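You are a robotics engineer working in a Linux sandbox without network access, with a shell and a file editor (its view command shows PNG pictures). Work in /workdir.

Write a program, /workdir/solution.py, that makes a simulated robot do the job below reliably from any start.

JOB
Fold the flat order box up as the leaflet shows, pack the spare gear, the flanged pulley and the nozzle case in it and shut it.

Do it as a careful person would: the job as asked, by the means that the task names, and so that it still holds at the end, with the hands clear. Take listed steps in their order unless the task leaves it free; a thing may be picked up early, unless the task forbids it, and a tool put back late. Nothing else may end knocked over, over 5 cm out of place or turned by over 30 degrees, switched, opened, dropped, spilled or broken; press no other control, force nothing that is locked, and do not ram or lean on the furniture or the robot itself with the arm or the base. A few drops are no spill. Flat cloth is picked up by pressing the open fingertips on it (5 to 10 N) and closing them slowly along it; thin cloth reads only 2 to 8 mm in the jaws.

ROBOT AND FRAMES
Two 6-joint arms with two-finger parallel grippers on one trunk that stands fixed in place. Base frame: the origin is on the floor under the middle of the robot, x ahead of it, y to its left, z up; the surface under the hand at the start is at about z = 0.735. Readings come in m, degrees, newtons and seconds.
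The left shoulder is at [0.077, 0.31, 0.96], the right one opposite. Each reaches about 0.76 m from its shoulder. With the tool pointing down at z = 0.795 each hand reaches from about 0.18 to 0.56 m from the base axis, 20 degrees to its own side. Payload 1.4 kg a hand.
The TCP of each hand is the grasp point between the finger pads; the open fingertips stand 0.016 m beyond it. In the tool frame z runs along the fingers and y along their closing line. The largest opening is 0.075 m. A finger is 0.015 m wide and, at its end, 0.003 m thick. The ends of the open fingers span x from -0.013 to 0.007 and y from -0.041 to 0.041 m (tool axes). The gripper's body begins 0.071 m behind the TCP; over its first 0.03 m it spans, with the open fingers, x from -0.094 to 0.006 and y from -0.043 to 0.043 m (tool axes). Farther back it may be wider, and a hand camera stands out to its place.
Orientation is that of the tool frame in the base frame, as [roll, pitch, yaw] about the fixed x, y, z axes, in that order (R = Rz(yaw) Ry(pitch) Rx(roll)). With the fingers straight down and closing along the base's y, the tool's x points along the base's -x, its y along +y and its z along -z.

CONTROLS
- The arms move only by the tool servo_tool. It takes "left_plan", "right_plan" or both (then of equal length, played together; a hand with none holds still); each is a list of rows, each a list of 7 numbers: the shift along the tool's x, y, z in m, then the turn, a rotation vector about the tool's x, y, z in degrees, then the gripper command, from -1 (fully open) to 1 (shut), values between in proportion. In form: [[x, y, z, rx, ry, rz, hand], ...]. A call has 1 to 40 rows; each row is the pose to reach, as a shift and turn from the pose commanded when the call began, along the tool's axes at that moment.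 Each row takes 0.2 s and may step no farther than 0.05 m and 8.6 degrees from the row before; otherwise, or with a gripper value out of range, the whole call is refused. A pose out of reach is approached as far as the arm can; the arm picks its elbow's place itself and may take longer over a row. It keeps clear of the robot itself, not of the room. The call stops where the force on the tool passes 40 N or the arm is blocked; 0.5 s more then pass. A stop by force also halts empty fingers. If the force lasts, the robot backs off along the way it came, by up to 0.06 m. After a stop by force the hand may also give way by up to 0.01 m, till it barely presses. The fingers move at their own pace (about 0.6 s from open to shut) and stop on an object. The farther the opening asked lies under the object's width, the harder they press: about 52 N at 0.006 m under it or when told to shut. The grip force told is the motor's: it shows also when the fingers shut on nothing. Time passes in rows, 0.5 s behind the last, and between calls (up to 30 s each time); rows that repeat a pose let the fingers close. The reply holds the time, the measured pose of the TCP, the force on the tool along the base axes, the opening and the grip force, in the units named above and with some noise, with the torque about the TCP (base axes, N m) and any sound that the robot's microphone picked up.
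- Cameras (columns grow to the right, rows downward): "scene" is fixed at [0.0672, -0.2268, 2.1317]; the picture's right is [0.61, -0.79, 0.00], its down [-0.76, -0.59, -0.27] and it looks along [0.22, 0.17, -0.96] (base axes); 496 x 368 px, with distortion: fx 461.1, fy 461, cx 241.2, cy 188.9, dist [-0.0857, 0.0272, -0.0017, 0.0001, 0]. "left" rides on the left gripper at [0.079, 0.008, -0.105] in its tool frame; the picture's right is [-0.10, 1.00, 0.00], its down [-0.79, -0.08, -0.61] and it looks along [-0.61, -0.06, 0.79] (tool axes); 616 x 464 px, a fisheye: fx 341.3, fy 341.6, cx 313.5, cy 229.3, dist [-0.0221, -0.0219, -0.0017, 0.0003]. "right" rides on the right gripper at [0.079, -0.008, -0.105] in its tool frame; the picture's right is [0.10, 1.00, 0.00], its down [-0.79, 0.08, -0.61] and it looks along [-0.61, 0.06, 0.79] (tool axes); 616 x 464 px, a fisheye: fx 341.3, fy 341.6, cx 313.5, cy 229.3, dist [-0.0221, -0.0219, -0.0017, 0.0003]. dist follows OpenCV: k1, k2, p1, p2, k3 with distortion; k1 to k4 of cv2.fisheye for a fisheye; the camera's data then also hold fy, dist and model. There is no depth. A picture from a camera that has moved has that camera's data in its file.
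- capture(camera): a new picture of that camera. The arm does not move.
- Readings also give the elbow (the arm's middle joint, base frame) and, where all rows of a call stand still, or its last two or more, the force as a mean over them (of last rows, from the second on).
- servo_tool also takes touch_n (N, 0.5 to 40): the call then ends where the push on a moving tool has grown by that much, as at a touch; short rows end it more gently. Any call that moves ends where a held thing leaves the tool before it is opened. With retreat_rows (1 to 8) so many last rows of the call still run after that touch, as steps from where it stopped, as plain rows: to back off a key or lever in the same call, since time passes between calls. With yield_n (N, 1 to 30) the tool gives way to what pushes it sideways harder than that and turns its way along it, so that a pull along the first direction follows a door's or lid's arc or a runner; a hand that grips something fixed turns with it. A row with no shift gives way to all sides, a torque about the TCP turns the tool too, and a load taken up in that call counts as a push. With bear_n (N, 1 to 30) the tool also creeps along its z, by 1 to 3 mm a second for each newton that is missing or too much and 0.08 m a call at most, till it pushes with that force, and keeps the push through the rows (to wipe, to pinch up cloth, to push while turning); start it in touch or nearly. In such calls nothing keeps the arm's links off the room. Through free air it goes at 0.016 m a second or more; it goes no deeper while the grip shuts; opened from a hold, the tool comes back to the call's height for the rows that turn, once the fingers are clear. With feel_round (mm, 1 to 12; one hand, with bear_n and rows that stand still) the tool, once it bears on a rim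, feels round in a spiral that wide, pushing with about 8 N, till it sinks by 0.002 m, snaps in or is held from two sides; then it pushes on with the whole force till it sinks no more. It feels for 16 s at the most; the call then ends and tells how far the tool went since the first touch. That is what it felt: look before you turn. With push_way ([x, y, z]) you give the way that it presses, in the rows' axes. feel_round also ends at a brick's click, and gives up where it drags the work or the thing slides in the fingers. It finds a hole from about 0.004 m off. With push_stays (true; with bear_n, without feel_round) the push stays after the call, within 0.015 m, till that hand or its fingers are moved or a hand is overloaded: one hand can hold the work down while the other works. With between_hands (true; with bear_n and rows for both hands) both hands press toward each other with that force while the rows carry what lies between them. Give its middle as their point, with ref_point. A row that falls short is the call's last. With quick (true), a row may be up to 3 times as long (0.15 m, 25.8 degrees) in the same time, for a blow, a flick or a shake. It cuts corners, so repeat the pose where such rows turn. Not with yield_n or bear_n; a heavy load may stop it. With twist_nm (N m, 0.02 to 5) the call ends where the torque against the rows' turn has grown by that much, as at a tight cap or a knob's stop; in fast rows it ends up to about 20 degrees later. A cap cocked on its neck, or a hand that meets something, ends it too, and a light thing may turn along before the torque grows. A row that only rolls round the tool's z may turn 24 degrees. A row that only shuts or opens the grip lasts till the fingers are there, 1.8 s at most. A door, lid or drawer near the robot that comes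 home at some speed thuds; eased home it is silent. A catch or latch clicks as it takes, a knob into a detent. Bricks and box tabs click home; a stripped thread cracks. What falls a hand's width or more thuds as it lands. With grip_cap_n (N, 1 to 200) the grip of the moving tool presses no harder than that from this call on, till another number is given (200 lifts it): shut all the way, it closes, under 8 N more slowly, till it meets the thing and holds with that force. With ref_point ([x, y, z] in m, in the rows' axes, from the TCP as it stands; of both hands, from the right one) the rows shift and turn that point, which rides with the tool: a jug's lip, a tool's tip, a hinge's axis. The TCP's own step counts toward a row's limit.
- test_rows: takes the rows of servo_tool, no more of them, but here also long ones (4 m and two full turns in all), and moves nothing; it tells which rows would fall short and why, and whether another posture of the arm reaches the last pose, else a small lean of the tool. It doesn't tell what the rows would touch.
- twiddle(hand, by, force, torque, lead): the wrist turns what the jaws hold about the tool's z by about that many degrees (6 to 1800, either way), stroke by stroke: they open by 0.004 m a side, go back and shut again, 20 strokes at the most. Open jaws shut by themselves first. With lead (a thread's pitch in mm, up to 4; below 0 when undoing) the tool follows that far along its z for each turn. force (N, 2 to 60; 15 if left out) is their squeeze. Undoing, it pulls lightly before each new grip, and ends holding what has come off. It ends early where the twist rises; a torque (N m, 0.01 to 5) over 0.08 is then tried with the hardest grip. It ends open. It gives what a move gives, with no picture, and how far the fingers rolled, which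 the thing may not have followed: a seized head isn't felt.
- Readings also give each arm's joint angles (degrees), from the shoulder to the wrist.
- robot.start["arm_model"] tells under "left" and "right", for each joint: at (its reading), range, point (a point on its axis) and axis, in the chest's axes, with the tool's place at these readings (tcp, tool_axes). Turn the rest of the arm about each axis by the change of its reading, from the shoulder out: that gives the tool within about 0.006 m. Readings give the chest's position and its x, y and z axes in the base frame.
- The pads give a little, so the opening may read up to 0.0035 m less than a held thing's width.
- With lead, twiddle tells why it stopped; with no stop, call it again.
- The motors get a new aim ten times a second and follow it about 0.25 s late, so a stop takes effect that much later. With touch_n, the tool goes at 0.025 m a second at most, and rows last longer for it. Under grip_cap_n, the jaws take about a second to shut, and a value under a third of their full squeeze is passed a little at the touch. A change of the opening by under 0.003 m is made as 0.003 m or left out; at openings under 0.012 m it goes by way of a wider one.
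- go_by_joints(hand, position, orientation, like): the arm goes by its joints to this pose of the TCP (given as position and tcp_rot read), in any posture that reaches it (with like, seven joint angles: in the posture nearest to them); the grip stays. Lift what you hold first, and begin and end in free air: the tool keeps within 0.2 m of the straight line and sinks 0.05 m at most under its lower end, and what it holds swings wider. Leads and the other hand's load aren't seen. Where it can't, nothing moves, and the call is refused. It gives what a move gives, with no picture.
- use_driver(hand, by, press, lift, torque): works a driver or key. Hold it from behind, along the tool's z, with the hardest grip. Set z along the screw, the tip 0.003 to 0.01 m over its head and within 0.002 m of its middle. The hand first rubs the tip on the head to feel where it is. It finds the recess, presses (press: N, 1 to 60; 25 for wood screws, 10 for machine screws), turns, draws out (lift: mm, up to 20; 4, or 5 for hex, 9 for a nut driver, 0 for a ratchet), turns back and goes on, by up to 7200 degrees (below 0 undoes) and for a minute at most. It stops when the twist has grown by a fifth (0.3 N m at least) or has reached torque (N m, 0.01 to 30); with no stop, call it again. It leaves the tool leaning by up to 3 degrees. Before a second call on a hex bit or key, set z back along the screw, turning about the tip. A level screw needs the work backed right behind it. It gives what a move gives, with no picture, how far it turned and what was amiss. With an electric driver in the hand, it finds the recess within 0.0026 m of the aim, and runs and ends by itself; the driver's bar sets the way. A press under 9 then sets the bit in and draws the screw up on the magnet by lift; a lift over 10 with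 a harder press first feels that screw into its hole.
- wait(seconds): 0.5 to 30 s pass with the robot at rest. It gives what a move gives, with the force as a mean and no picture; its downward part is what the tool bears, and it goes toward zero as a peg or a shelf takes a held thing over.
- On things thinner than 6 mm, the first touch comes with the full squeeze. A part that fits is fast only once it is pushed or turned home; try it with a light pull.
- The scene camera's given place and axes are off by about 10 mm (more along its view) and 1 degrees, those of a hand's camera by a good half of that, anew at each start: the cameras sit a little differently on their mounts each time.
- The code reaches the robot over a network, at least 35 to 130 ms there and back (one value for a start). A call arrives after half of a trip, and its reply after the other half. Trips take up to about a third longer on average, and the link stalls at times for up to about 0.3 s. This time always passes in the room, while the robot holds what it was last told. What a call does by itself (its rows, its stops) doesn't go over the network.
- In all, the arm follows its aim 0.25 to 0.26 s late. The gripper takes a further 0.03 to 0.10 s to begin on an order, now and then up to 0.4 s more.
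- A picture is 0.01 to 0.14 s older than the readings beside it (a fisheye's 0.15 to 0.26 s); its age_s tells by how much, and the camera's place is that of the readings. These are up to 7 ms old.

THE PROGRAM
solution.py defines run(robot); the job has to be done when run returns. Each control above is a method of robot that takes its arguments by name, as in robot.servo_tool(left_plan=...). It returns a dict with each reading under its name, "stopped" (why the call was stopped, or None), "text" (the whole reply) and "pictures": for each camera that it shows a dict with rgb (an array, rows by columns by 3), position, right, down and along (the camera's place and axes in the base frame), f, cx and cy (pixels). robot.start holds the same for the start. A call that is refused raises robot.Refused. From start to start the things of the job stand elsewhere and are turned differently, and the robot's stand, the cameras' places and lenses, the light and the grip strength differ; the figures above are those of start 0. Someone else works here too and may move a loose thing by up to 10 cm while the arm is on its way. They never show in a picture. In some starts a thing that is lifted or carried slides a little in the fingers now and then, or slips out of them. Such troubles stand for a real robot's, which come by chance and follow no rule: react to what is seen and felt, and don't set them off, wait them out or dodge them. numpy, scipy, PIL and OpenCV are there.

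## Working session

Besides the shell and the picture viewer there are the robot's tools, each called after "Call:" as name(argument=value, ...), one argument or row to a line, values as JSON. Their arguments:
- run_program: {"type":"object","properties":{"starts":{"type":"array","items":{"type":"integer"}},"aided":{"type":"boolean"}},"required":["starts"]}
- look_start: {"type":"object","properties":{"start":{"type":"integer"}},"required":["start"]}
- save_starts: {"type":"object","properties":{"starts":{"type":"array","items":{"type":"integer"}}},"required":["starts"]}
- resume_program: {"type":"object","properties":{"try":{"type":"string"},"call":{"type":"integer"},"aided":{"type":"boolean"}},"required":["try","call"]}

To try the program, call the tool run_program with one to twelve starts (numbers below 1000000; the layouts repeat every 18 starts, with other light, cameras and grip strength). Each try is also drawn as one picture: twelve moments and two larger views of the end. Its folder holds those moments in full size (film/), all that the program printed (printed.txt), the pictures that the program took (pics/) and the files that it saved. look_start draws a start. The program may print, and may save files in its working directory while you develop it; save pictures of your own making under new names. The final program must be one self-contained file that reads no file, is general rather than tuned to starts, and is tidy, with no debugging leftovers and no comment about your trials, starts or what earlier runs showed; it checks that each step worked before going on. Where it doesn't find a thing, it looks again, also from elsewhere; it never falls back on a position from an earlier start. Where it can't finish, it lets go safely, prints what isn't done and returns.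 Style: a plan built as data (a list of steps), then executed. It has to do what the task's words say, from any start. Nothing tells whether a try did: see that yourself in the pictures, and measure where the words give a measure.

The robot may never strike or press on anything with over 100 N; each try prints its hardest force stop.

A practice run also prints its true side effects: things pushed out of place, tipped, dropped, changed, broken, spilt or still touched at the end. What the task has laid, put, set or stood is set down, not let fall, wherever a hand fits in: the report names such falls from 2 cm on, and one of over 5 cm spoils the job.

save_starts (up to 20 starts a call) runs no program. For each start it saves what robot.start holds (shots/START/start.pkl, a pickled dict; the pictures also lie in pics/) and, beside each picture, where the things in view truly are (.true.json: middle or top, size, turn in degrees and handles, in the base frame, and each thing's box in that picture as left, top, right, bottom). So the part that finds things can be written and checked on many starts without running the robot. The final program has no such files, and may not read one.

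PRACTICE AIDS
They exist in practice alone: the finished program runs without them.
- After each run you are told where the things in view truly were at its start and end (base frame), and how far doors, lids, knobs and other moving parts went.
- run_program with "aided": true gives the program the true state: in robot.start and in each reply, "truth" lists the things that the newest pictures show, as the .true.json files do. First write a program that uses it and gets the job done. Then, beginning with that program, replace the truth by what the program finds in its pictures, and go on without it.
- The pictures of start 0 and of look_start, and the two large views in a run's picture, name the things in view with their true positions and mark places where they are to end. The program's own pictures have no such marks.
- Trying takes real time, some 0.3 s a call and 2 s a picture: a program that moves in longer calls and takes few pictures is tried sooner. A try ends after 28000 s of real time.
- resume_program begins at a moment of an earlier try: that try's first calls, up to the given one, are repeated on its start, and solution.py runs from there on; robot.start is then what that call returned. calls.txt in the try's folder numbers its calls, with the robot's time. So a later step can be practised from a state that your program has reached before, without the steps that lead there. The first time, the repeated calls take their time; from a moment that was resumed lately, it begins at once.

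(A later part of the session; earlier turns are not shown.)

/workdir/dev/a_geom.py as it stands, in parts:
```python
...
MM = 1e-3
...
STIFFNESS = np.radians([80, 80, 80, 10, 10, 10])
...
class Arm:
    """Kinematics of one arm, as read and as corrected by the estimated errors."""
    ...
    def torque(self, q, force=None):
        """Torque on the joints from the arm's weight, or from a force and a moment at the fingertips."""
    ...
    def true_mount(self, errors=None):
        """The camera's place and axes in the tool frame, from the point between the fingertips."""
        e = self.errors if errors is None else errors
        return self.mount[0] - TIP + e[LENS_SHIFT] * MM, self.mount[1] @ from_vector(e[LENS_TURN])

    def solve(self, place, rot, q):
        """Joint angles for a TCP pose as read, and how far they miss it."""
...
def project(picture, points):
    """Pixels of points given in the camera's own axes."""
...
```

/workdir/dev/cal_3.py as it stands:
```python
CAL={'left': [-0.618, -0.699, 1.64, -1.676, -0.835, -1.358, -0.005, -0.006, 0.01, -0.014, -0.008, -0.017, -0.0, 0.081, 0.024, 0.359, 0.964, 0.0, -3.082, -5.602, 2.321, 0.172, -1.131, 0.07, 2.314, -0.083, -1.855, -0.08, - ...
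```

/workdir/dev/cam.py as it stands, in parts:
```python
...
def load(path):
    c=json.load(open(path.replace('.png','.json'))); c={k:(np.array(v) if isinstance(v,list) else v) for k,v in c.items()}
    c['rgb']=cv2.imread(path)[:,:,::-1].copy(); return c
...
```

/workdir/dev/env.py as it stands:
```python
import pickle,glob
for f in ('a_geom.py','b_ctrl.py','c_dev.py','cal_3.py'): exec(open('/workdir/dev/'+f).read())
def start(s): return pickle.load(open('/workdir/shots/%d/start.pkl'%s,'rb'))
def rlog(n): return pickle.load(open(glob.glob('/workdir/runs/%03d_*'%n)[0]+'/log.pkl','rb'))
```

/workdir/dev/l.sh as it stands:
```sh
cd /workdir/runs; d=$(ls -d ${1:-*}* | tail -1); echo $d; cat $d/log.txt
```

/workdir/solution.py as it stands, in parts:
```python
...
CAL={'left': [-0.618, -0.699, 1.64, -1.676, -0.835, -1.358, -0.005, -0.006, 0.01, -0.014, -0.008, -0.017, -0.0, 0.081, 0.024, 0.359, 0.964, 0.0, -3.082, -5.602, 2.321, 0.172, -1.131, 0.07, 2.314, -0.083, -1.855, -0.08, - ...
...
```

Call:
resume_program(
  try="021_start3",
  call=14,
  aided=true,
)

```text
start 3: the program ran to its end; ended at 137 s after 41 calls; force stops 0; side effects: order box right side is still touched; picture: runs/025_start3/film.png
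truly, at the start (base frame, m): flat order box middle [0.489, -0.182, 0.736], turned 177.0 degrees; spare gear middle [0.403, 0.12, 0.754], turned -78.0 degrees; flat order box inside top [0.489, -0.184, 0.738], turned 177.0 degrees; flanged pulley middle [0.484, 0.138, 0.754], turned -78.0 degrees; nozzle case middle [0.565, 0.156, 0.754], turned -74.0 degrees; flat order box right side middle [0.373, -0.176, 0.736], turned to 0.0 degrees (shut 90.0, open 0.0); flat order box right front ear middle [0.379, -0.074, 0.736], turned to -0.0 degrees (shut 90.0, open 0.0); flat order box right back ear middle [0.368, -0.276, 0.736], turned to 0.0 degrees (shut 90.0, open 0.0); flat order box front wall middle [0.494, -0.082, 0.736], turned to -0.0 degrees (shut 90.0, open 0.0); flat order box wall top middle [0.496, -0.054, 0.736], turned to -0.0 degrees (shut 90.0, open 0.0); flat order box inner wall middle [0.497, -0.028, 0.736], turned to 0.0 degrees (shut 90.0, open 0.0); flat order box back wall middle [0.483, -0.283, 0.736], turned to -0.0 degrees (shut 90.0, open 0.0); flat order box right lid wing middle [0.373, -0.376, 0.736], turned to 0.0 degrees (shut 90.0, open 0.0); flat order box lid middle [0.478, -0.378, 0.736], turned to 0.0 degrees (shut 90.0, open 0.0); flat order box left side middle [0.604, -0.189, 0.736], turned to 0.0 degrees (shut 90.0, open 0.0); flat order box left front ear middle [0.61, -0.087, 0.736], turned to -0.0 degrees (shut 90.0, open 0.0)
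truly, at the end (base frame, m): flat order box middle [0.421, -0.192, 0.736], turned 179.0 degrees; spare gear middle [0.403, 0.12, 0.754], turned -78.0 degrees; flat order box inside top [0.421, -0.193, 0.738], turned 179.0 degrees; flanged pulley middle [0.484, 0.138, 0.754], turned -78.0 degrees; nozzle case middle [0.565, 0.156, 0.754], turned -74.0 degrees; flat order box right side middle [0.327, -0.19, 0.76], turned to 82.7 degrees (shut 90.0, open 0.0); flat order box right front ear middle [0.328, -0.088, 0.76], turned to -0.0 degrees (shut 90.0, open 0.0); flat order box right back ear middle [0.325, -0.29, 0.76], turned to 0.1 degrees (shut 90.0, open 0.0); flat order box front wall middle [0.423, -0.091, 0.737], turned to 0.2 degrees (shut 90.0, open 0.0); flat order box back wall middle [0.42, -0.292, 0.736], turned to 0.0 degrees (shut 90.0, open 0.0); flat order box wall top middle [0.423, -0.063, 0.737], turned to 0.0 degrees (shut 90.0, open 0.0); flat order box inner wall middle [0.424, -0.037, 0.737], turned to -0.0 degrees (shut 90.0, open 0.0); flat order box right lid wing middle [0.313, -0.389, 0.737], turned to 0.1 degrees (shut 90.0, open 0.0); flat order box left side middle [0.537, -0.193, 0.737], turned to 0.7 degrees (shut 90.0, open 0.0); flat order box lid middle [0.418, -0.388, 0.737], turned to -0.0 degrees (shut 90.0, open 0.0); flat order box left front ear middle [0.538, -0.091, 0.737], turned to 0.3 degrees (shut 90.0, open 0.0)
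truly, parts that move: flat order box right side turns from 90 (shut) to 0 (open) degrees: 0 at the start, 0 to 123.8 on the way, 82.7 at the end; flat order box right front ear turns from 90 (shut) to 0 (open) degrees: -0 at the start, -0 to -0 on the way, -0 at the end; flat order box right back ear turns from 90 (shut) to 0 (open) degrees: 0 at the start, 0 to 0.1 on the way, 0.1 at the end; flat order box front wall turns from 90 (shut) to 0 (open) degrees: -0 at the start, -0 to 0.3 on the way, 0.2 at the end; flat order box wall top turns from 90 (shut) to 0 (open) degrees: -0 at the start, -0 to -0 on the way, 0 at the end; flat order box inner wall turns from 90 (shut) to 0 (open) degrees: 0 at the start, 0 to 0 on the way, -0 at the end; flat order box back wall turns from 90 (shut) to 0 (open) degrees: -0 at the start, -0 to 0.5 on the way, 0 at the end; flat order box right lid wing turns from 90 (shut) to 0 (open) degrees: 0 at the start, 0 to 0.1 on the way, 0.1 at the end
```

```bash
sh /workdir/dev/l.sh | cut -c1-200
```

```text
025_start3
pinch r 115,0,23 e 5,2,-4 F -1.3,0.1,-2.7 w3 rs=40 @500,-192,736 178 t0
turn90 r 97,-2,31 e 15,4,-7 F 1.2,0.3,-6.0 w3 rs=85 @491,-190,737 179 t0
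turn90 r 98,-1,31 e 15,3,-6 F 2.2,0.3,-8.2 w3 rs=85 @491,-190,736 179 t0
rot [-0.3  3.1  0.2]
snap right rs=85
wait rs=40 @486,-190,736 180 t0
MARK t90 call 32
pinch r 109,1,30 e 10,4,-7 F -1.4,0.3,-3.8 w2 rs=58 @502,-185,738 180 t1
turn110 r 85,2,31 e 21,3,-8 F 2.9,0.1,-6.9 w2 rs=104 @452,-185,736 180 t0
turn110 r 85,1,31 e 13,2,-8 F 4.7,0.3,-10.9 w2 rs=106 @444,-187,736 180 t0
rot [-0.1  2.5 -0.8]
snap right rs=107 @443,-187,736 180 t0
wait rs=54 @443,-188,737 180 t0
MARK t110 call 41
pinch r 100,1,28 e 7,1,-2 F -0.4,0.1,-4.0 w3 rs=72 @452,-186,737 180 t0
turn125 r 78,1,23 e 10,1,-3 F 2.3,0.1,-4.3 w3 rs=122 @420,-188,737 180 t0
turn125 r 77,0,23 e 3,0,-2 F 2.9,0.2,-5.3 w3 rs=124 @411,-190,736 180 t0
rot [-0.1  0.4  0. ]
snap right rs=124
wait rs=64 @417,-192,736 179 t0
MARK t125 call 51
pinch r 94,0,28 e 4,0,-1 F -0.4,0.5,-4.3 w3 rs=83 @421,-192,736 179 t0
TROUBLE the right hand cannot reach [ 0.3 -0.2  0.8] [ 21.  68.  71.  89.  72. -71.]
snap scene rs=83
```

```bash
cd /workdir/dev; python3 - <<'E'
from env import *
st=start(3); a=Arm(st,'right'); a.errors=np.array(CAL['right'])
np.set_printoptions(precision=2)
for e in rlog(25):
    if e[0].startswith('turn'):
        J=np.array([a.torque(e[4],x) for x in np.eye(6)]).T; w=np.linalg.solve(J,(e[3]-e[4])*STIFFNESS); print(e[0],w)
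pic=st['pictures']['right']; mp,mR=a.true_mount(); img=np.load('/tmp/3_right.npy')
def warp(im,P): 
    uv=project(pic,(P*MM-mp)@mR).astype(np.float32); return cv2.remap(im,uv[...,0],uv[...,1],cv2.INTER_CUBIC)
r=0.25; zz=np.arange(-110,10,r); out=[]
def grid(im,u0):
    im=np.clip(im*2.0,0,255).astype(np.uint8)
    for z in range(-110,10,10):
        for u in range(u0,u0+int(im.shape[1]*r),10): cv2.circle(im,(int((u-u0)/r),int((z+110)/r)),3 if u==0 or z==0 else 1,(0,0,255),-1)
    return im
U,W=np.meshgrid(np.arange(-90,20,r),zz); out.append(grid(warp(img[0],np.stack([U,U*0+38,W],-1)),-90))
U,W=np.meshgrid(np.arange(-70,70,r),zz); out.append(grid(warp(img[1],np.stack([U*0+5,U,W],-1)),-70))
cv2.imwrite('../m0.png',np.hstack(out))
E
python3 - <<'E'
import cv2,glob,numpy as np
a=cv2.imread('/workdir/m0.png'); f=sorted(glob.glob('/workdir/runs/021_start3/film/*'))
print(f)
E
```

```text
turn90 [ 4.63  0.73 -5.87 -0.33  1.53 -0.08]
turn90 [ 1.22  0.04 -7.84 -0.12  0.91  0.03]
turn110 [ 6.17  1.26 -8.55 -0.46  2.42 -0.06]
turn110 [  1.52  -0.05 -11.92  -0.15   1.6   -0.13]
turn125 [ 2.69  0.46 -5.99 -0.16  1.36  0.01]
turn125 [ 0.69 -0.05 -6.59 -0.08  0.99 -0.01]
['/workdir/runs/021_start3/film/00_0s.png', '/workdir/runs/021_start3/film/01_7s.png', '/workdir/runs/021_start3/film/02_13s.png', '/workdir/runs/021_start3/film/03_13s.png', '/workdir/runs/021_start3/film/04_25s.png', '/workdir/runs/021_start3/film/05_30s.png', '/workdir/runs/021_start3/film/06_37s.png', '/workdir/runs/021_start3/film/07_44s.png', '/workdir/runs/021_start3/film/08_51s.png', '/workdir/runs/021_start3/film/09_51s.png', '/workdir/runs/021_start3/film/10_53s.png', '/workdir/runs/021_start3/film/11_53s.png']
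```

View /workdir/m0.png

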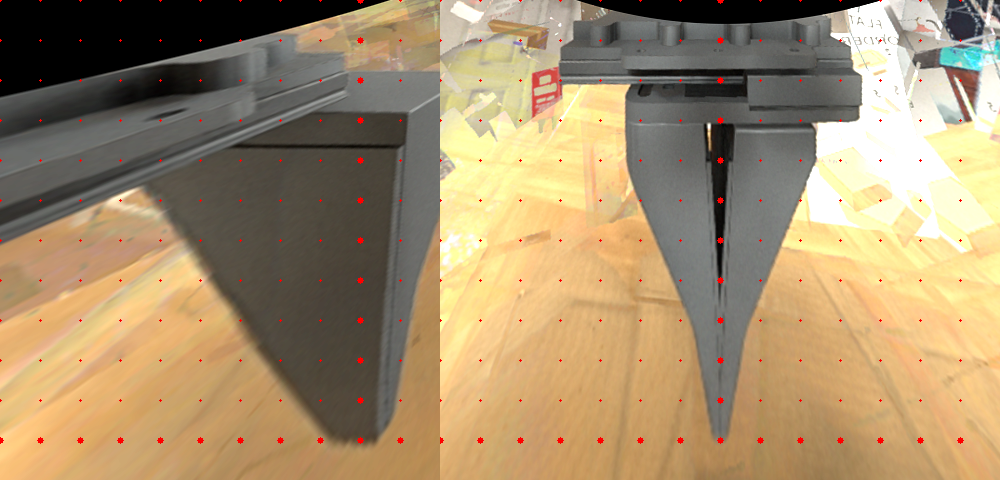

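View /workdir/runs/021_start3/film.png

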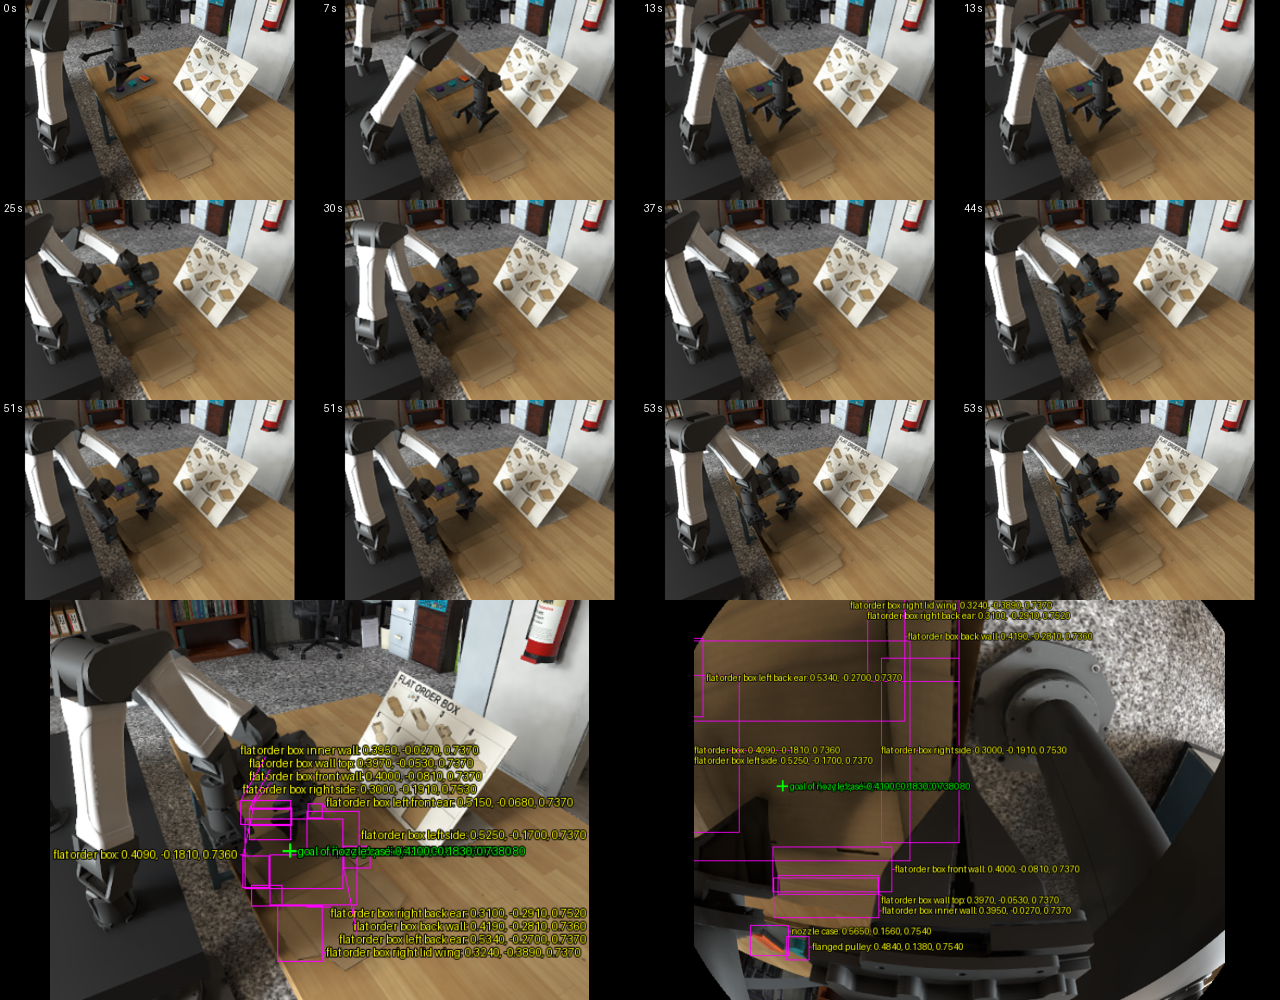

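```bash
cd /workdir; ls; ls dev runs | head -100; cat dev/a_geom.py
```

```text
dev
m0.png
m1.png
m2.png
pics
runs
shots
solution.py
start0
dev:
a_geom.py
an1.py
avg.npy
avg.py
b_ctrl.py
c_dev.py
cal3.py
cal_12.pkl
cal_3.pkl
cal_3.py
cal_7.pkl
cam.py
crop.py
dry.py
env.py
fit0.py
fr.py
kfit.py
kin.py
l.sh
lib0.py
m.sh
mk.sh
mont.py
p1.py
p2.py
p3.py
p4.py
p5.py
p6.py
p7.py
p8.py
plot.py
r.sh
tips.py

runs:
002_start3
003_start3
004_start3
005_start3
006_start3
007_start3
008_start3
009_start3
010_start3
011_start3
012_start12
012_start3
012_start7
013_start3
014_start3
015_start3
016_start3
017_start3
018_start3
019_start3
020_start3
021_start3
022_start3
023_start3
024_start3
025_start3
import cv2
import numpy as np
from scipy.ndimage import gaussian_filter1d
from scipy.spatial.transform import Rotation

TABLE = 0.735
HANDS = ('left', 'right')
X, Y, Z = np.eye(3)
MM = 1e-3


# ---------------------------------------------------------------- geometry

def unit(v):
    return v / np.linalg.norm(v, axis=-1, keepdims=True)


def turn(axis, degrees):
    """Rotation matrix about a unit axis."""
    x, y, z = axis
    k = np.array([[0, -z, y], [z, 0, -x], [-y, x, 0]])
    a = np.radians(degrees)
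    return np.eye(3) + np.sin(a) * k + (1 - np.cos(a)) * k @ k


def from_vector(w):
    size = np.linalg.norm(w)
    return turn(w / size, size) if size > 1e-12 else np.eye(3)


def to_vector(rot):
    w = np.array([rot[2, 1] - rot[1, 2], rot[0, 2] - rot[2, 0], rot[1, 0] - rot[0, 1]]) / 2
    sine, cosine = np.linalg.norm(w), (np.trace(rot) - 1) / 2
    if cosine < -0.99:
        return Rotation.from_matrix(rot).as_rotvec(degrees=True)
    return w * np.degrees(np.arctan2(sine, cosine)) / max(sine, 1e-12)


def heading(v):
    return np.degrees(np.arctan2(v[1], v[0]))


def wrap(degrees):
    return (degrees + 180) % 360 - 180


def attitude(bearing, tilt=0, roll=0):
    """Tool axes: fingers down, then rolled, then tilted so that they point toward the bearing."""
    return turn(Z, bearing) @ turn(Y, -tilt) @ np.diag([-1.0, 1, -1]) @ turn(Z, roll)


# ---------------------------------------------------------------- the arms

JOINTS = [0, 1, 3, 4, 5, 6]
TIP = np.array([0, 0, 0.016])
OPEN = 0.075
STIFFNESS = np.radians([80, 80, 80, 10, 10, 10])
FRICTION = np.array([0.15, 0.55, 0.3, 0.33, 0.3, 0.25])

# What the readings leave out, per arm: mean and spread of each group of errors.
ERRORS = {
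    'zero': ([0] * 6, [0.8, 1, 1.2, 2.5, 2.5, 2.5]),
    'play': ([0] * 6, [0.08, 0.1, 0.12, 0.25, 0.25, 0.3]),
    'sag': ([0, 0.1, 0.04, 0.4, 0.3, 0], [1e-4, 0.04, 0.08, 0.4, 0.6, 1e-4]),
    'base shift': ([0] * 3, [7, 5, 3]),
    'base turn': ([0.2, -1, 0], [0.4, 0.6, 0.3]),
    'lens shift': ([0] * 3, [4, 4, 4]),
    'lens turn': ([0] * 3, [0.6, 0.6, 0.6]),
}
ERROR_MEAN, ERROR_SPREAD = (np.concatenate(part) for part in zip(*ERRORS.values()))
ZERO, PLAY, SAG, BASE_SHIFT, BASE_TURN, LENS_SHIFT, LENS_TURN = (
    slice(end - len(mean), end) for (mean, _), end in
    zip(ERRORS.values(), np.cumsum([len(mean) for mean, _ in ERRORS.values()])))


def read_pose(reply, hand):
    rot = Rotation.from_euler('xyz', reply[hand + '_tcp_rot'], degrees=True).as_matrix()
    return np.array(reply[hand + '_position']), rot


def lens_pose(picture):
    axes = np.array([picture['right'], picture['down'], picture['along']]).T
    return np.array(picture['position']), Rotation.from_matrix(axes).as_matrix()


class Arm:
    """Kinematics of one arm, as read and as corrected by the estimated errors."""

    def __init__(self, start, hand):
        model = start['arm_model'][hand]
        origin, axes = np.array(start['chest position']), np.array(start['chest axes']).T
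        self.home = np.array(model['at'])[JOINTS]
        self.low, self.high = np.array(model['range'])[JOINTS].T
        self.points = np.array(model['point'])[JOINTS] @ axes.T + origin
        self.axes = unit(np.array(model['axis'])[JOINTS] @ axes.T)
        self.tcp = axes @ model['tcp'] + origin
        self.rot = Rotation.from_matrix(axes @ np.array(model['tool_axes']).T).as_matrix()
        place, rot = lens_pose(start['pictures'][hand])
        self.mount = self.rot.T @ (place - self.tcp), self.rot.T @ rot
        self.errors = ERROR_MEAN.copy()

    def chain(self, q):
        """TCP, tool axes, and a point on each joint's axis with its direction."""
        rot, shift, points, axes = np.eye(3), np.zeros(3), [], []
        for point, axis, angle in zip(self.points, self.axes, q - self.home):
            points.append(rot @ point + shift)
            axes.append(rot @ axis)
            rot = rot @ turn(axis, angle)
            shift = points[-1] - rot @ point
        return rot @ self.tcp + shift, rot @ self.rot, np.array(points), np.array(axes)

    def torque(self, q, force=None):
        """Torque on the joints from the arm's weight, or from a force and a moment at the fingertips."""
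        tcp, rot, points, axes = self.chain(q)
        if force is not None:
            return np.hstack([np.cross(axes, tcp + rot @ TIP - points), axes]) @ force
        centres = np.array([points[0], points[1:3].mean(0), points[2:4].mean(0), points[4], points[5],
                            tcp + rot @ [-0.035, 0, -0.1]])
        weights = -9.81 * np.array([0, 1.47, 0.98, 0.47, 0.4, 0.6])
        levers = np.array([weights[j:] @ (centres[j:] - points[j]) for j in range(6)])
        return (axes * np.cross(levers, Z)).sum(1)

    def true_pose(self, q, errors=None, load=None):
        """Where the point between the fingertips really is, and the tool's axes."""
        e = self.errors if errors is None else errors
        load = self.torque(q) if load is None else load
        tcp, rot = self.chain(q + e[ZERO] + e[PLAY] + e[SAG] * load)[:2]
        lean, foot = from_vector(e[BASE_TURN]), self.points[0]
        return lean @ (tcp + rot @ TIP - foot) + foot + e[BASE_SHIFT] * MM, lean @ rot

    def true_mount(self, errors=None):
        """The camera's place and axes in the tool frame, from the point between the fingertips."""
        e = self.errors if errors is None else errors
        return self.mount[0] - TIP + e[LENS_SHIFT] * MM, self.mount[1] @ from_vector(e[LENS_TURN])

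    def solve(self, place, rot, q):
        """Joint angles for a TCP pose as read, and how far they miss it."""
        for _ in range(40):
            tcp, now, points, axes = self.chain(q)
            miss = np.r_[place - tcp, 0.2 * np.radians(to_vector(rot @ now.T))]
            if np.linalg.norm(miss) < 1e-5:
                break
            jac = np.hstack([np.cross(axes, tcp - points), 0.2 * axes])
            step = np.degrees(np.linalg.solve(jac @ jac.T + 1e-5 * np.eye(6), jac @ miss))
            q = np.clip(q + step * min(1, 20 / np.abs(step).max()), self.low - 8, self.high + 8)
        return q, np.linalg.norm(miss)

    def solve_true(self, tip, rot, q):
        """Joint readings at which the fingertips really have this pose, and how far they miss it."""
        e = self.errors
        lean, foot = from_vector(e[BASE_TURN]), self.points[0]
        rot = lean.T @ rot
        place = lean.T @ (tip - foot - e[BASE_SHIFT] * MM) + foot - rot @ TIP
        real, miss = self.solve(place, rot, q + e[ZERO])
        return real - e[ZERO] - e[PLAY] - e[SAG] * self.torque(real), miss


# ---------------------------------------------------------------- the box

CARD = 3.0


def mirrored(half):
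    return half + [(-x, y) for x, y in reversed(half)]


def box_panels():
    """name: (parent, a point on the crease, the way the flat panel extends from it, outline), in mm.

    The box's frame lies under the middle of its floor, x toward its right side and y toward its lid.
    """
    panels = {
        'floor': (None, (0, 0), (0, 1), mirrored([(91.5, -76.5), (91.5, 76.5)])),
        'front': ('floor', (0, -76.5), (0, -1), mirrored([(93, -124.5), (93, -76.5)])),
        'top': ('front', (0, -124.5), (0, -1), mirrored([(89.5, -131.5), (89.5, -124.5)])),
        'inner': ('top', (0, -131.5), (0, -1), mirrored([(33, -177.7), (34, -181.5), (68, -181.5), (69, -177.7),
                                                         (86.5, -177.7), (89.5, -131.5)])),
        'back': ('floor', (0, 76.5), (0, 1), mirrored([(91.4, 76.5), (91.4, 124.5)])),
        'lid': ('back', (0, 124.5), (0, 1), mirrored([(87, 124.5), (87, 266.3)])),
        'flap': ('lid', (0, 266.3), (0, 1), mirrored([(81, 266.3), (70, 305.5)])),
    }
    for side, s in (('right', 1), ('left', -1)):
        for name, (parent, (px, py), (dx, dy), outline) in {
            'side': ('floor', (91.5, 0), (1, 0), [(91.5, -73), (139.4, -73), (139.4, 73.4), (91.5, 73.4)]),
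            'front ear': (side + ' side', (117, -73), (0, -1),
                          [(95.3, -132.4), (128, -132.4), (138.2, -113), (138.2, -73), (95.3, -73)]),
            'back ear': (side + ' side', (116, 73.4), (0, 1),
                         [(94.1, 73.4), (137.3, 73.4), (137.3, 110), (126.5, 129.5), (94.1, 129.5)]),
            'wing': ('lid', (87, 195), (1, 0), [(87, 132), (97, 135), (107, 144), (117, 159), (125.6, 175),
                                                (125.6, 244), (87, 258.5)]),
        }.items():
            panels[side + ' ' + name] = (parent, (s * px, py), (s * dx, dy), [(s * x, y) for x, y in outline][::s])
    return panels


PANELS = box_panels()
CREASES = list(PANELS)[1:]


class Box:
    """The box's place on the table and the angles of its creases."""

    def __init__(self, state):
        self.state = np.array(state, float)
        self.origin = np.array([state[0] * MM, state[1] * MM, TABLE])
        self.yaw = state[2]
        self.rot = turn(Z, self.yaw)
        self.angle = dict(zip(CREASES, state[3:]))
        self.frames = {'floor': (self.rot, self.origin)}
        for name in CREASES:
            parent, (px, py), (dx, dy), _ = PANELS[name]
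            rot, shift = self.frames[parent]
            pivot = np.array([px, py, CARD / 2]) * MM
            folded = rot @ turn((dy, -dx, 0), self.angle[name])
            self.frames[name] = folded, shift + (rot - folded) @ pivot

    def at(self, points, panel='floor'):
        """Base-frame place of points given in mm on the flat blank, riding with a panel."""
        rot, shift = self.frames[panel]
        return np.asarray(points) * MM @ rot.T + shift

    def way(self, direction, panel='floor'):
        return self.frames[panel][0] @ direction

    def local(self, points, panel='floor'):
        rot, shift = self.frames[panel]
        return (points - shift) @ rot / MM

    def bent(self, angles):
        return Box(np.r_[self.state[:3], [angles.get(name, self.angle[name]) for name in CREASES]])


# ---------------------------------------------------------------- cameras

def project(picture, points):
    """Pixels of points given in the camera's own axes."""
    k = picture['dist']
    if picture['model'] == 'fisheye':
        radius = np.hypot(points[..., 0], points[..., 1]) + 1e-12
        angle = np.minimum(np.arctan2(radius, points[..., 2]), 1.4)
        a2 = angle * angle
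        scale = angle * (1 + a2 * (k[0] + a2 * (k[1] + a2 * (k[2] + a2 * k[3])))) / radius
        x, y = points[..., 0] * scale, points[..., 1] * scale
    else:
        a, b = points[..., 0] / points[..., 2], points[..., 1] / points[..., 2]
        r2 = a * a + b * b
        gain = 1 + r2 * (k[0] + r2 * (k[1] + r2 * k[4]))
        x = a * gain + 2 * k[2] * a * b + k[3] * (r2 + 2 * a * a)
        y = b * gain + k[2] * (r2 + 2 * b * b) + 2 * k[3] * a * b
    return np.stack([picture['f'] * x + picture['cx'], picture['fy'] * y + picture['cy']], -1)


def sight_lines(picture, pixels):
    """Directions, in a hand camera's own axes, of its pixels."""
    k = picture['dist']
    x, y = (pixels[..., 0] - picture['cx']) / picture['f'], (pixels[..., 1] - picture['cy']) / picture['fy']
    angle = bent = np.hypot(x, y) + 1e-12
    for _ in range(8):
        a2 = angle * angle
        angle = bent / (1 + a2 * (k[0] + a2 * (k[1] + a2 * (k[2] + a2 * k[3]))))
    return np.stack([x / bent * np.sin(angle), y / bent * np.sin(angle), np.cos(angle)], -1)
```

```bash
cd /workdir; cat dev/b_ctrl.py dev/c_dev.py; cat dev/m.sh dev/r.sh dev/l.sh dev/cal_3.py; cat dev/p8.py
```

```text
# ---------------------------------------------------------------- moving

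class Trouble(Exception):
    """A step could not be done."""


class Way:
    """A pose to pass through. What is left out stays as it was.

    tip is the point between the fingertips, force what they are to exert, pace the longest step of a row.
    """

    def __init__(self, tip=None, rot=None, width=None, force=None, moment=(0, 0, 0), pace=0.02, spin=6.0, rows=1):
        self.tip, self.rot, self.width = tip, rot, width
        self.force = None if force is None else np.r_[force, moment]
        self.pace, self.spin, self.rows = pace, spin, rows


class Hand:
    """One arm with its aim, the command that brings it there, and its last readings."""

    def __init__(self, start, name):
        self.name, self.arm = name, Arm(start, name)
        self.q = self.arm.home
        self.sense(start)
        self.width = OPEN
        self.rest(start)

    def sense(self, reply):
        self.q = self.arm.solve(*read_pose(reply, self.name), np.array(reply[self.name + '_joint angles'])[JOINTS])[0]
        self.gap = reply[self.name + '_gripper_width']

    def rest(self, reply):
        """Take the measured pose as the commanded one."""
        self.command, self.sent = read_pose(reply, self.name), self.q
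        self.aim, self.drift, self.trim, self.force = self.q, np.zeros(6), np.zeros(6), np.zeros(6)
        self.tip, self.rot = self.arm.true_pose(self.q)

    def pose(self):
        return self.arm.true_pose(self.q)

    def push(self):
        """The force that the fingertips exert, as the joints' lag tells it."""
        jac = np.array([self.arm.torque(self.q, axis) for axis in np.eye(6)[:3]]).T
        weight = 1 / (FRICTION * STIFFNESS)
        return np.linalg.lstsq(jac * weight[:, None], (self.sent - self.q) * STIFFNESS * weight, rcond=None)[0]

    def trace(self, ways):
        """Rows of (joint aim, opening, force) along straight lines through the ways."""
        rows, q = [], self.aim
        for way in ways:
            start = self.tip, self.rot, self.width, self.force
            tip, rot, width, force = (old if new is None else np.array(new, float) for old, new in
                                      zip(start, (way.tip, way.rot, way.width, way.force)))
            spin = to_vector(rot @ start[1].T)
            count = int(np.ceil(max(way.rows, np.linalg.norm(tip - start[0]) / way.pace,
                                    np.linalg.norm(spin) / way.spin, np.linalg.norm(force - start[3]) / 3)))
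            for part in np.arange(1, count + 1) / count:
                point = start[0] + (tip - start[0]) * part
                q, miss = self.arm.solve_true(point, from_vector(spin * part) @ start[1], q)
                if miss > 0.002 or np.any(q < self.arm.low) or np.any(q > self.arm.high):
                    raise Trouble('the %s hand cannot reach %s %s' % (self.name, point.round(3), q.round()))
                rows.append((q, start[2] + (width - start[2]) * part, start[3] + (force - start[3]) * part))
            self.tip, self.rot, self.width, self.force = tip, rot, width, force
        return rows

    def commands(self, rows):
        """Joint commands for rows, leading the aim by what friction and the wanted force take."""
        out = []
        for q, width, force in rows:
            step = q - self.aim
            self.drift = np.clip(self.drift + step / 0.15, -1, 1)
            self.trim = self.trim * np.exp(-np.abs(step).max() / 15)
            self.aim = q
            out.append((q + self.drift * FRICTION + self.trim + self.arm.torque(q, force) / STIFFNESS, width))
        return out

    def correct(self):
        """Lead the joints that have come to rest beside their aim a little farther."""
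        miss = self.aim - self.q
        way = np.where(np.abs(miss) > [0.08, 0.1, 0.1, 0.15, 0.15, 0.3], np.sign(miss), 0)
        onward = way * self.drift > 0
        self.trim = self.trim + np.where(onward, 0.8, 0.2) * miss * np.abs(way)
        self.drift = np.where(onward | (way == 0), self.drift, 0.5 * way)


class Rig:
    """Both arms."""

    def __init__(self, robot):
        self.robot = robot
        self.hands = {name: Hand(robot.start, name) for name in HANDS}
        self.left, self.right = self.hands['left'], self.hands['right']
        self.reply = robot.start

    def take(self, reply):
        self.reply = reply
        for hand in self.hands.values():
            hand.sense(reply)

    def send(self, plans, **options):
        """Play joint commands, {hand: [(joints, opening)]}, in as few calls as the limits allow."""
        length = max(map(len, plans.values()))
        plans = {hand: [(hand.sent, plan[0][1])] + plan + plan[-1:] * (length - len(plan))
                 for hand, plan in plans.items()}
        rows = {hand: [] for hand in plans}
        for k in range(length):
            parts = 1
            for hand, plan in plans.items():
                a, b = hand.arm.chain(plan[k][0]), hand.arm.chain(plan[k + 1][0])
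                parts = max(parts, np.linalg.norm(a[0] - b[0]) / 0.045, np.linalg.norm(to_vector(a[1].T @ b[1])) / 8)
            parts = int(np.ceil(parts))
            for hand, plan in plans.items():
                rows[hand] += [(plan[k][0] + (plan[k + 1][0] - plan[k][0]) * part / parts, plan[k + 1][1])
                               for part in range(1, parts + 1)]
        for first in range(0, max(map(len, rows.values())), 40):
            call = {}
            for hand in rows:
                place, axes = hand.command
                call[hand.name + '_plan'] = plan = []
                for hand.sent, width in rows[hand][first:first + 40]:
                    hand.command = tcp, rot = hand.arm.chain(hand.sent)[:2]
                    grip = np.clip(1 - 2 * width / OPEN, -1, 1)
                    plan.append(np.r_[axes.T @ (tcp - place), to_vector(axes.T @ rot), grip].tolist())
            self.take(self.robot.servo_tool(**call, **options))
            if self.reply['stopped'] or 'short' in self.reply['text']:
                for hand in rows:
                    hand.rest(self.reply)
                raise Trouble('a move was stopped: %s' % (self.reply['stopped'] or 'it fell short'))

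    def move(self, hand, *ways, settle=0, **options):
        self.send({hand: hand.commands(hand.trace(ways))}, **options)
        self.settle(hand, settle)

    def both(self, left, right, **options):
        self.send({hand: hand.commands(hand.trace(ways)) for hand, ways in ((self.left, left), (self.right, right))},
                  **options)

    def settle(self, hand, times, within=0.001):
        for _ in range(times):
            if np.linalg.norm(hand.pose()[0] - hand.tip) < within:
                break
            hand.correct()
            self.send({hand: hand.commands([(hand.aim, hand.width, hand.force)])})


import pickle
np.set_printoptions(precision=1,suppress=True,linewidth=200)
NAMES={'right side':'right side','left side':'left side','front':'front wall','top':'wall top','inner':'inner wall','back':'back wall','lid':'lid','flap':'lid flap','right wing':'right lid wing','left wing':'left lid wing'}
def truth_box(T,old=None):
    n=lambda k:'flat order box '+NAMES.get(k,k)
    ang=[T[n(k)]['now'] if n(k) in T else 0 for k in CREASES]; b=T['flat order box']
    return Box(np.r_[np.array(b['centre'][:2])*1e3,b['yaw'],ang])
I=lambda v:','.join('%d'%round(x) for x in v)
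class Dev(Rig):
    def __init__(s,robot,cal=None):
        s.T={}; s.f=open('log.txt','w'); s.log=[]; s.tag=''
        if RESUME:
            st,s.T,s.seen,n,s.keep=pickle.loads(RESUME); s.robot=robot; robot.n=n; s.reply=robot.start; s.hands={}
            for h in HANDS:
                H=s.hands[h]=Hand.__new__(Hand); H.__dict__.update(st[h][0]); H.arm=Arm.__new__(Arm); H.arm.__dict__.update(st[h][1])
            s.left,s.right=s.hands['left'],s.hands['right']; return
        Rig.__init__(s,robot); s.note(robot.start); s.keep={}
        if cal:
            for h in HANDS: s.hands[h].arm.errors=np.array(cal[h]); s.hands[h].rest(robot.start)
    def note(s,r):
        t=r.get('truth')
        if t:
            if isinstance(t,dict): t=t.get('things',t)
            s.seen=[x['name'] for x in t]
            for x in t: s.T[x['name']]=x
    def take(s,r): Rig.take(s,r); s.note(r)
    @property
    def box(s): return truth_box(s.T)
    def say(s,*a): print(*a,file=s.f,flush=True)
    def angles(s):
        ab=lambda n:''.join(w[0] for w in n[15:].split()); b=s.T.get('flat order box',{})
        return ' '.join('%s=%.0f'%(ab(n),t['now']) for n,t in s.T.items() if 'now' in t and n in s.seen and abs(t['now'])>0.9)+s.where(b)
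    def where(s,b):
        t=' @%d,%d,%d %d t%d'%(*np.round(np.array(b['centre'])*1e3),b['yaw']%360,b['tilt']); old=getattr(s,'_w',''); s._w=t
        return t if t!=old else ''
    def send(s,plans,**kw):
        try: Rig.send(s,plans,**kw)
        finally:
            b=s.box
            for h in plans:
                t,R=h.pose(); s.tag.startswith('_') or s.say('%s %s'%(s.tag,h.name[0]),I(b.local(t)),'e',I(b.rot.T@(h.tip-t)*1e3),'F',','.join('%.1f'%v for v in b.rot.T@h.push()),'w%.0f'%(h.gap*1e3),s.angles())
                s.log.append((s.tag,h.name,h.aim,h.sent,h.q,h.force))
            odd=[l for l in s.reply['text'].split('\n') if not l.startswith(('left_','right_','chest','time','left joints','right joints','stops so far'))]
            if odd: s.say('   !!',odd)
    def snap(s,c):
        r=s.robot.capture(camera=c); s.note(r); s.say('snap',c,s.angles()); s.log.append(('snap',c,{h:s.hands[h].q for h in HANDS},r.get('truth'))); return r['pictures'][c]
    def wait(s,t=1): s.take(s.robot.wait(seconds=t)); s.say('wait',s.angles())
    def mark(s,name):
        st={h:({k:v for k,v in H.__dict__.items() if k!='arm'},H.arm.__dict__) for h,H in s.hands.items()}
        pickle.dump((st,s.T,s.seen,s.robot.n,getattr(s,'keep',{})),open('ck_%s.pkl'%name,'wb')); s.say('MARK',name,'call',s.robot.n)
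    def done(s): pickle.dump(s.log,open('log.pkl','wb'))
def bearing(hand,p): return heading(p-hand.arm.points[0])
RESUME=None
class Count:
    def __init__(s,r): s.r=r; s.n=0; s.start=r.start; s.Refused=r.Refused
    def __getattr__(s,k):
        def f(**a): s.n+=1; return getattr(s.r,k)(**a)
        return f
def run(robot):
    G=Dev(Count(robot),CAL)
    try: prog(G,G.left,G.right)
    except Trouble as e: G.say('TROUBLE',e); G.snap('scene')
    G.done()
def drag(G,R,target,on=(0,40)):
    G.tag='_drag'; b=G.box; rot=attitude(bearing(R,b.origin),0,0); p=b.at([*on,3])
    G.move(R,Way(p+Z*0.05,rot,0.075),Way(p+Z*0.005,pace=0.01),Way(p,pace=0.003),Way(force=[0,0,-5]))
    for k in range(8):
        d=np.r_[target,0]-G.box.origin; d[2]=0
        if np.linalg.norm(d)<0.006: break
        G.move(R,Way(R.tip+d*min(1,0.06/np.linalg.norm(d)),force=unit(d)*3+[0,0,-9],pace=0.01),Way(force=[0,0,-9]))
    G.move(R,Way(force=[0,0,0]),Way(R.pose()[0]+Z*0.05))
cd /workdir/dev; cat a_geom.py b_ctrl.py c_dev.py cal_3.py "$@" > ../solution.py
# r.sh RUN MARK files... : build solution.py resuming from a checkpoint
cd /workdir/dev; run=$1; mk=$2; shift; shift; sh m.sh "$@"
python3 - <<P
import glob,pickle
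f=glob.glob('/workdir/runs/%03d_*/ck_$mk.pkl'%int('$run'))[0]; b=open(f,'rb').read()
open('/workdir/solution.py','a').write('\nRESUME=%r\n'%b); print(f.split('/')[-2],'call',pickle.loads(b)[3])
P
cd /workdir/runs; d=$(ls -d ${1:-*}* | tail -1); echo $d; cat $d/log.txt
CAL={'left': [-0.618, -0.699, 1.64, -1.676, -0.835, -1.358, -0.005, -0.006, 0.01, -0.014, -0.008, -0.017, -0.0, 0.081, 0.024, 0.359, 0.964, 0.0, -3.082, -5.602, 2.321, 0.172, -1.131, 0.07, 2.314, -0.083, -1.855, -0.08, -0.427, 0.459], 'right': [0.421, -0.486, 0.491, 1.193, 1.755, -4.261, 0.004, -0.004, 0.005, 0.011, 0.014, -0.031, 0.0, 0.083, 0.085, 0.673, 0.8, 0.0, 9.811, 2.295, -1.74, 0.399, -0.874, 0.054, -4.858, 0.981, 3.52, -0.802, 0.356, 0.494]}
def prog(G,L,R):
    G.tag='_'
    G.move(L,Way(force=[0,0,0]),Way(L.tip+Z*0.08),Way([0.35,0.2,0.92]))
    G.move(R,Way(R.tip+Z*0.03))
    drag(G,R,[0.49,-0.19],on=(70,0))
    def grasp(b,a,r=23):
        rot=attitude(b.yaw-180,90-a,-90); return dict(tip=b.bent({'right side':a}).at([91.5+r,0,1.5],'right side'),rot=rot)
    for top,x in ((90,0.47),(110,0.43),(125,0.41),(140,0.39)):
        b=G.box; a0=min(b.angle['right side']+20,85); k=grasp(b,a0); G.tag='_'; w=0.034 if a0<50 else 0.04; bk=b.way(X)*0.035 if a0<50 else -k['rot'][:,2]*0.04
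        G.move(R,Way(k['tip']+Z*0.05+bk,k['rot'],w),Way(k['tip']+bk+Z*0.003,pace=0.008),settle=2); G.move(R,Way(k['tip']+Z*0.002,pace=0.006))
        G.tag='pinch'; G.move(R,Way(width=0,rows=4),Way(rows=3))
        b2=Box(np.r_[x*1e3,-190,180,b.state[3:]]); G.tag='turn%d'%top
        G.move(R,Way(**grasp(b2,80),pace=0.01),*[Way(**grasp(b2,a),force=[0,0,-2]) for a in range(90,top+1,5)]); G.settle(R,1)
        G.say('rot',to_vector(R.rot@R.pose()[1].T)); G.snap('right')
        G.tag='_'; G.move(R,Way(**grasp(b2,top-35),force=[0,0,0]),Way(width=0.04,rows=3)); G.move(R,Way(R.tip-R.rot[:,2]*0.04+Z*0.02)); G.wait(2)
        G.mark('t%d'%top)
    G.wait(20); G.snap('right')
```

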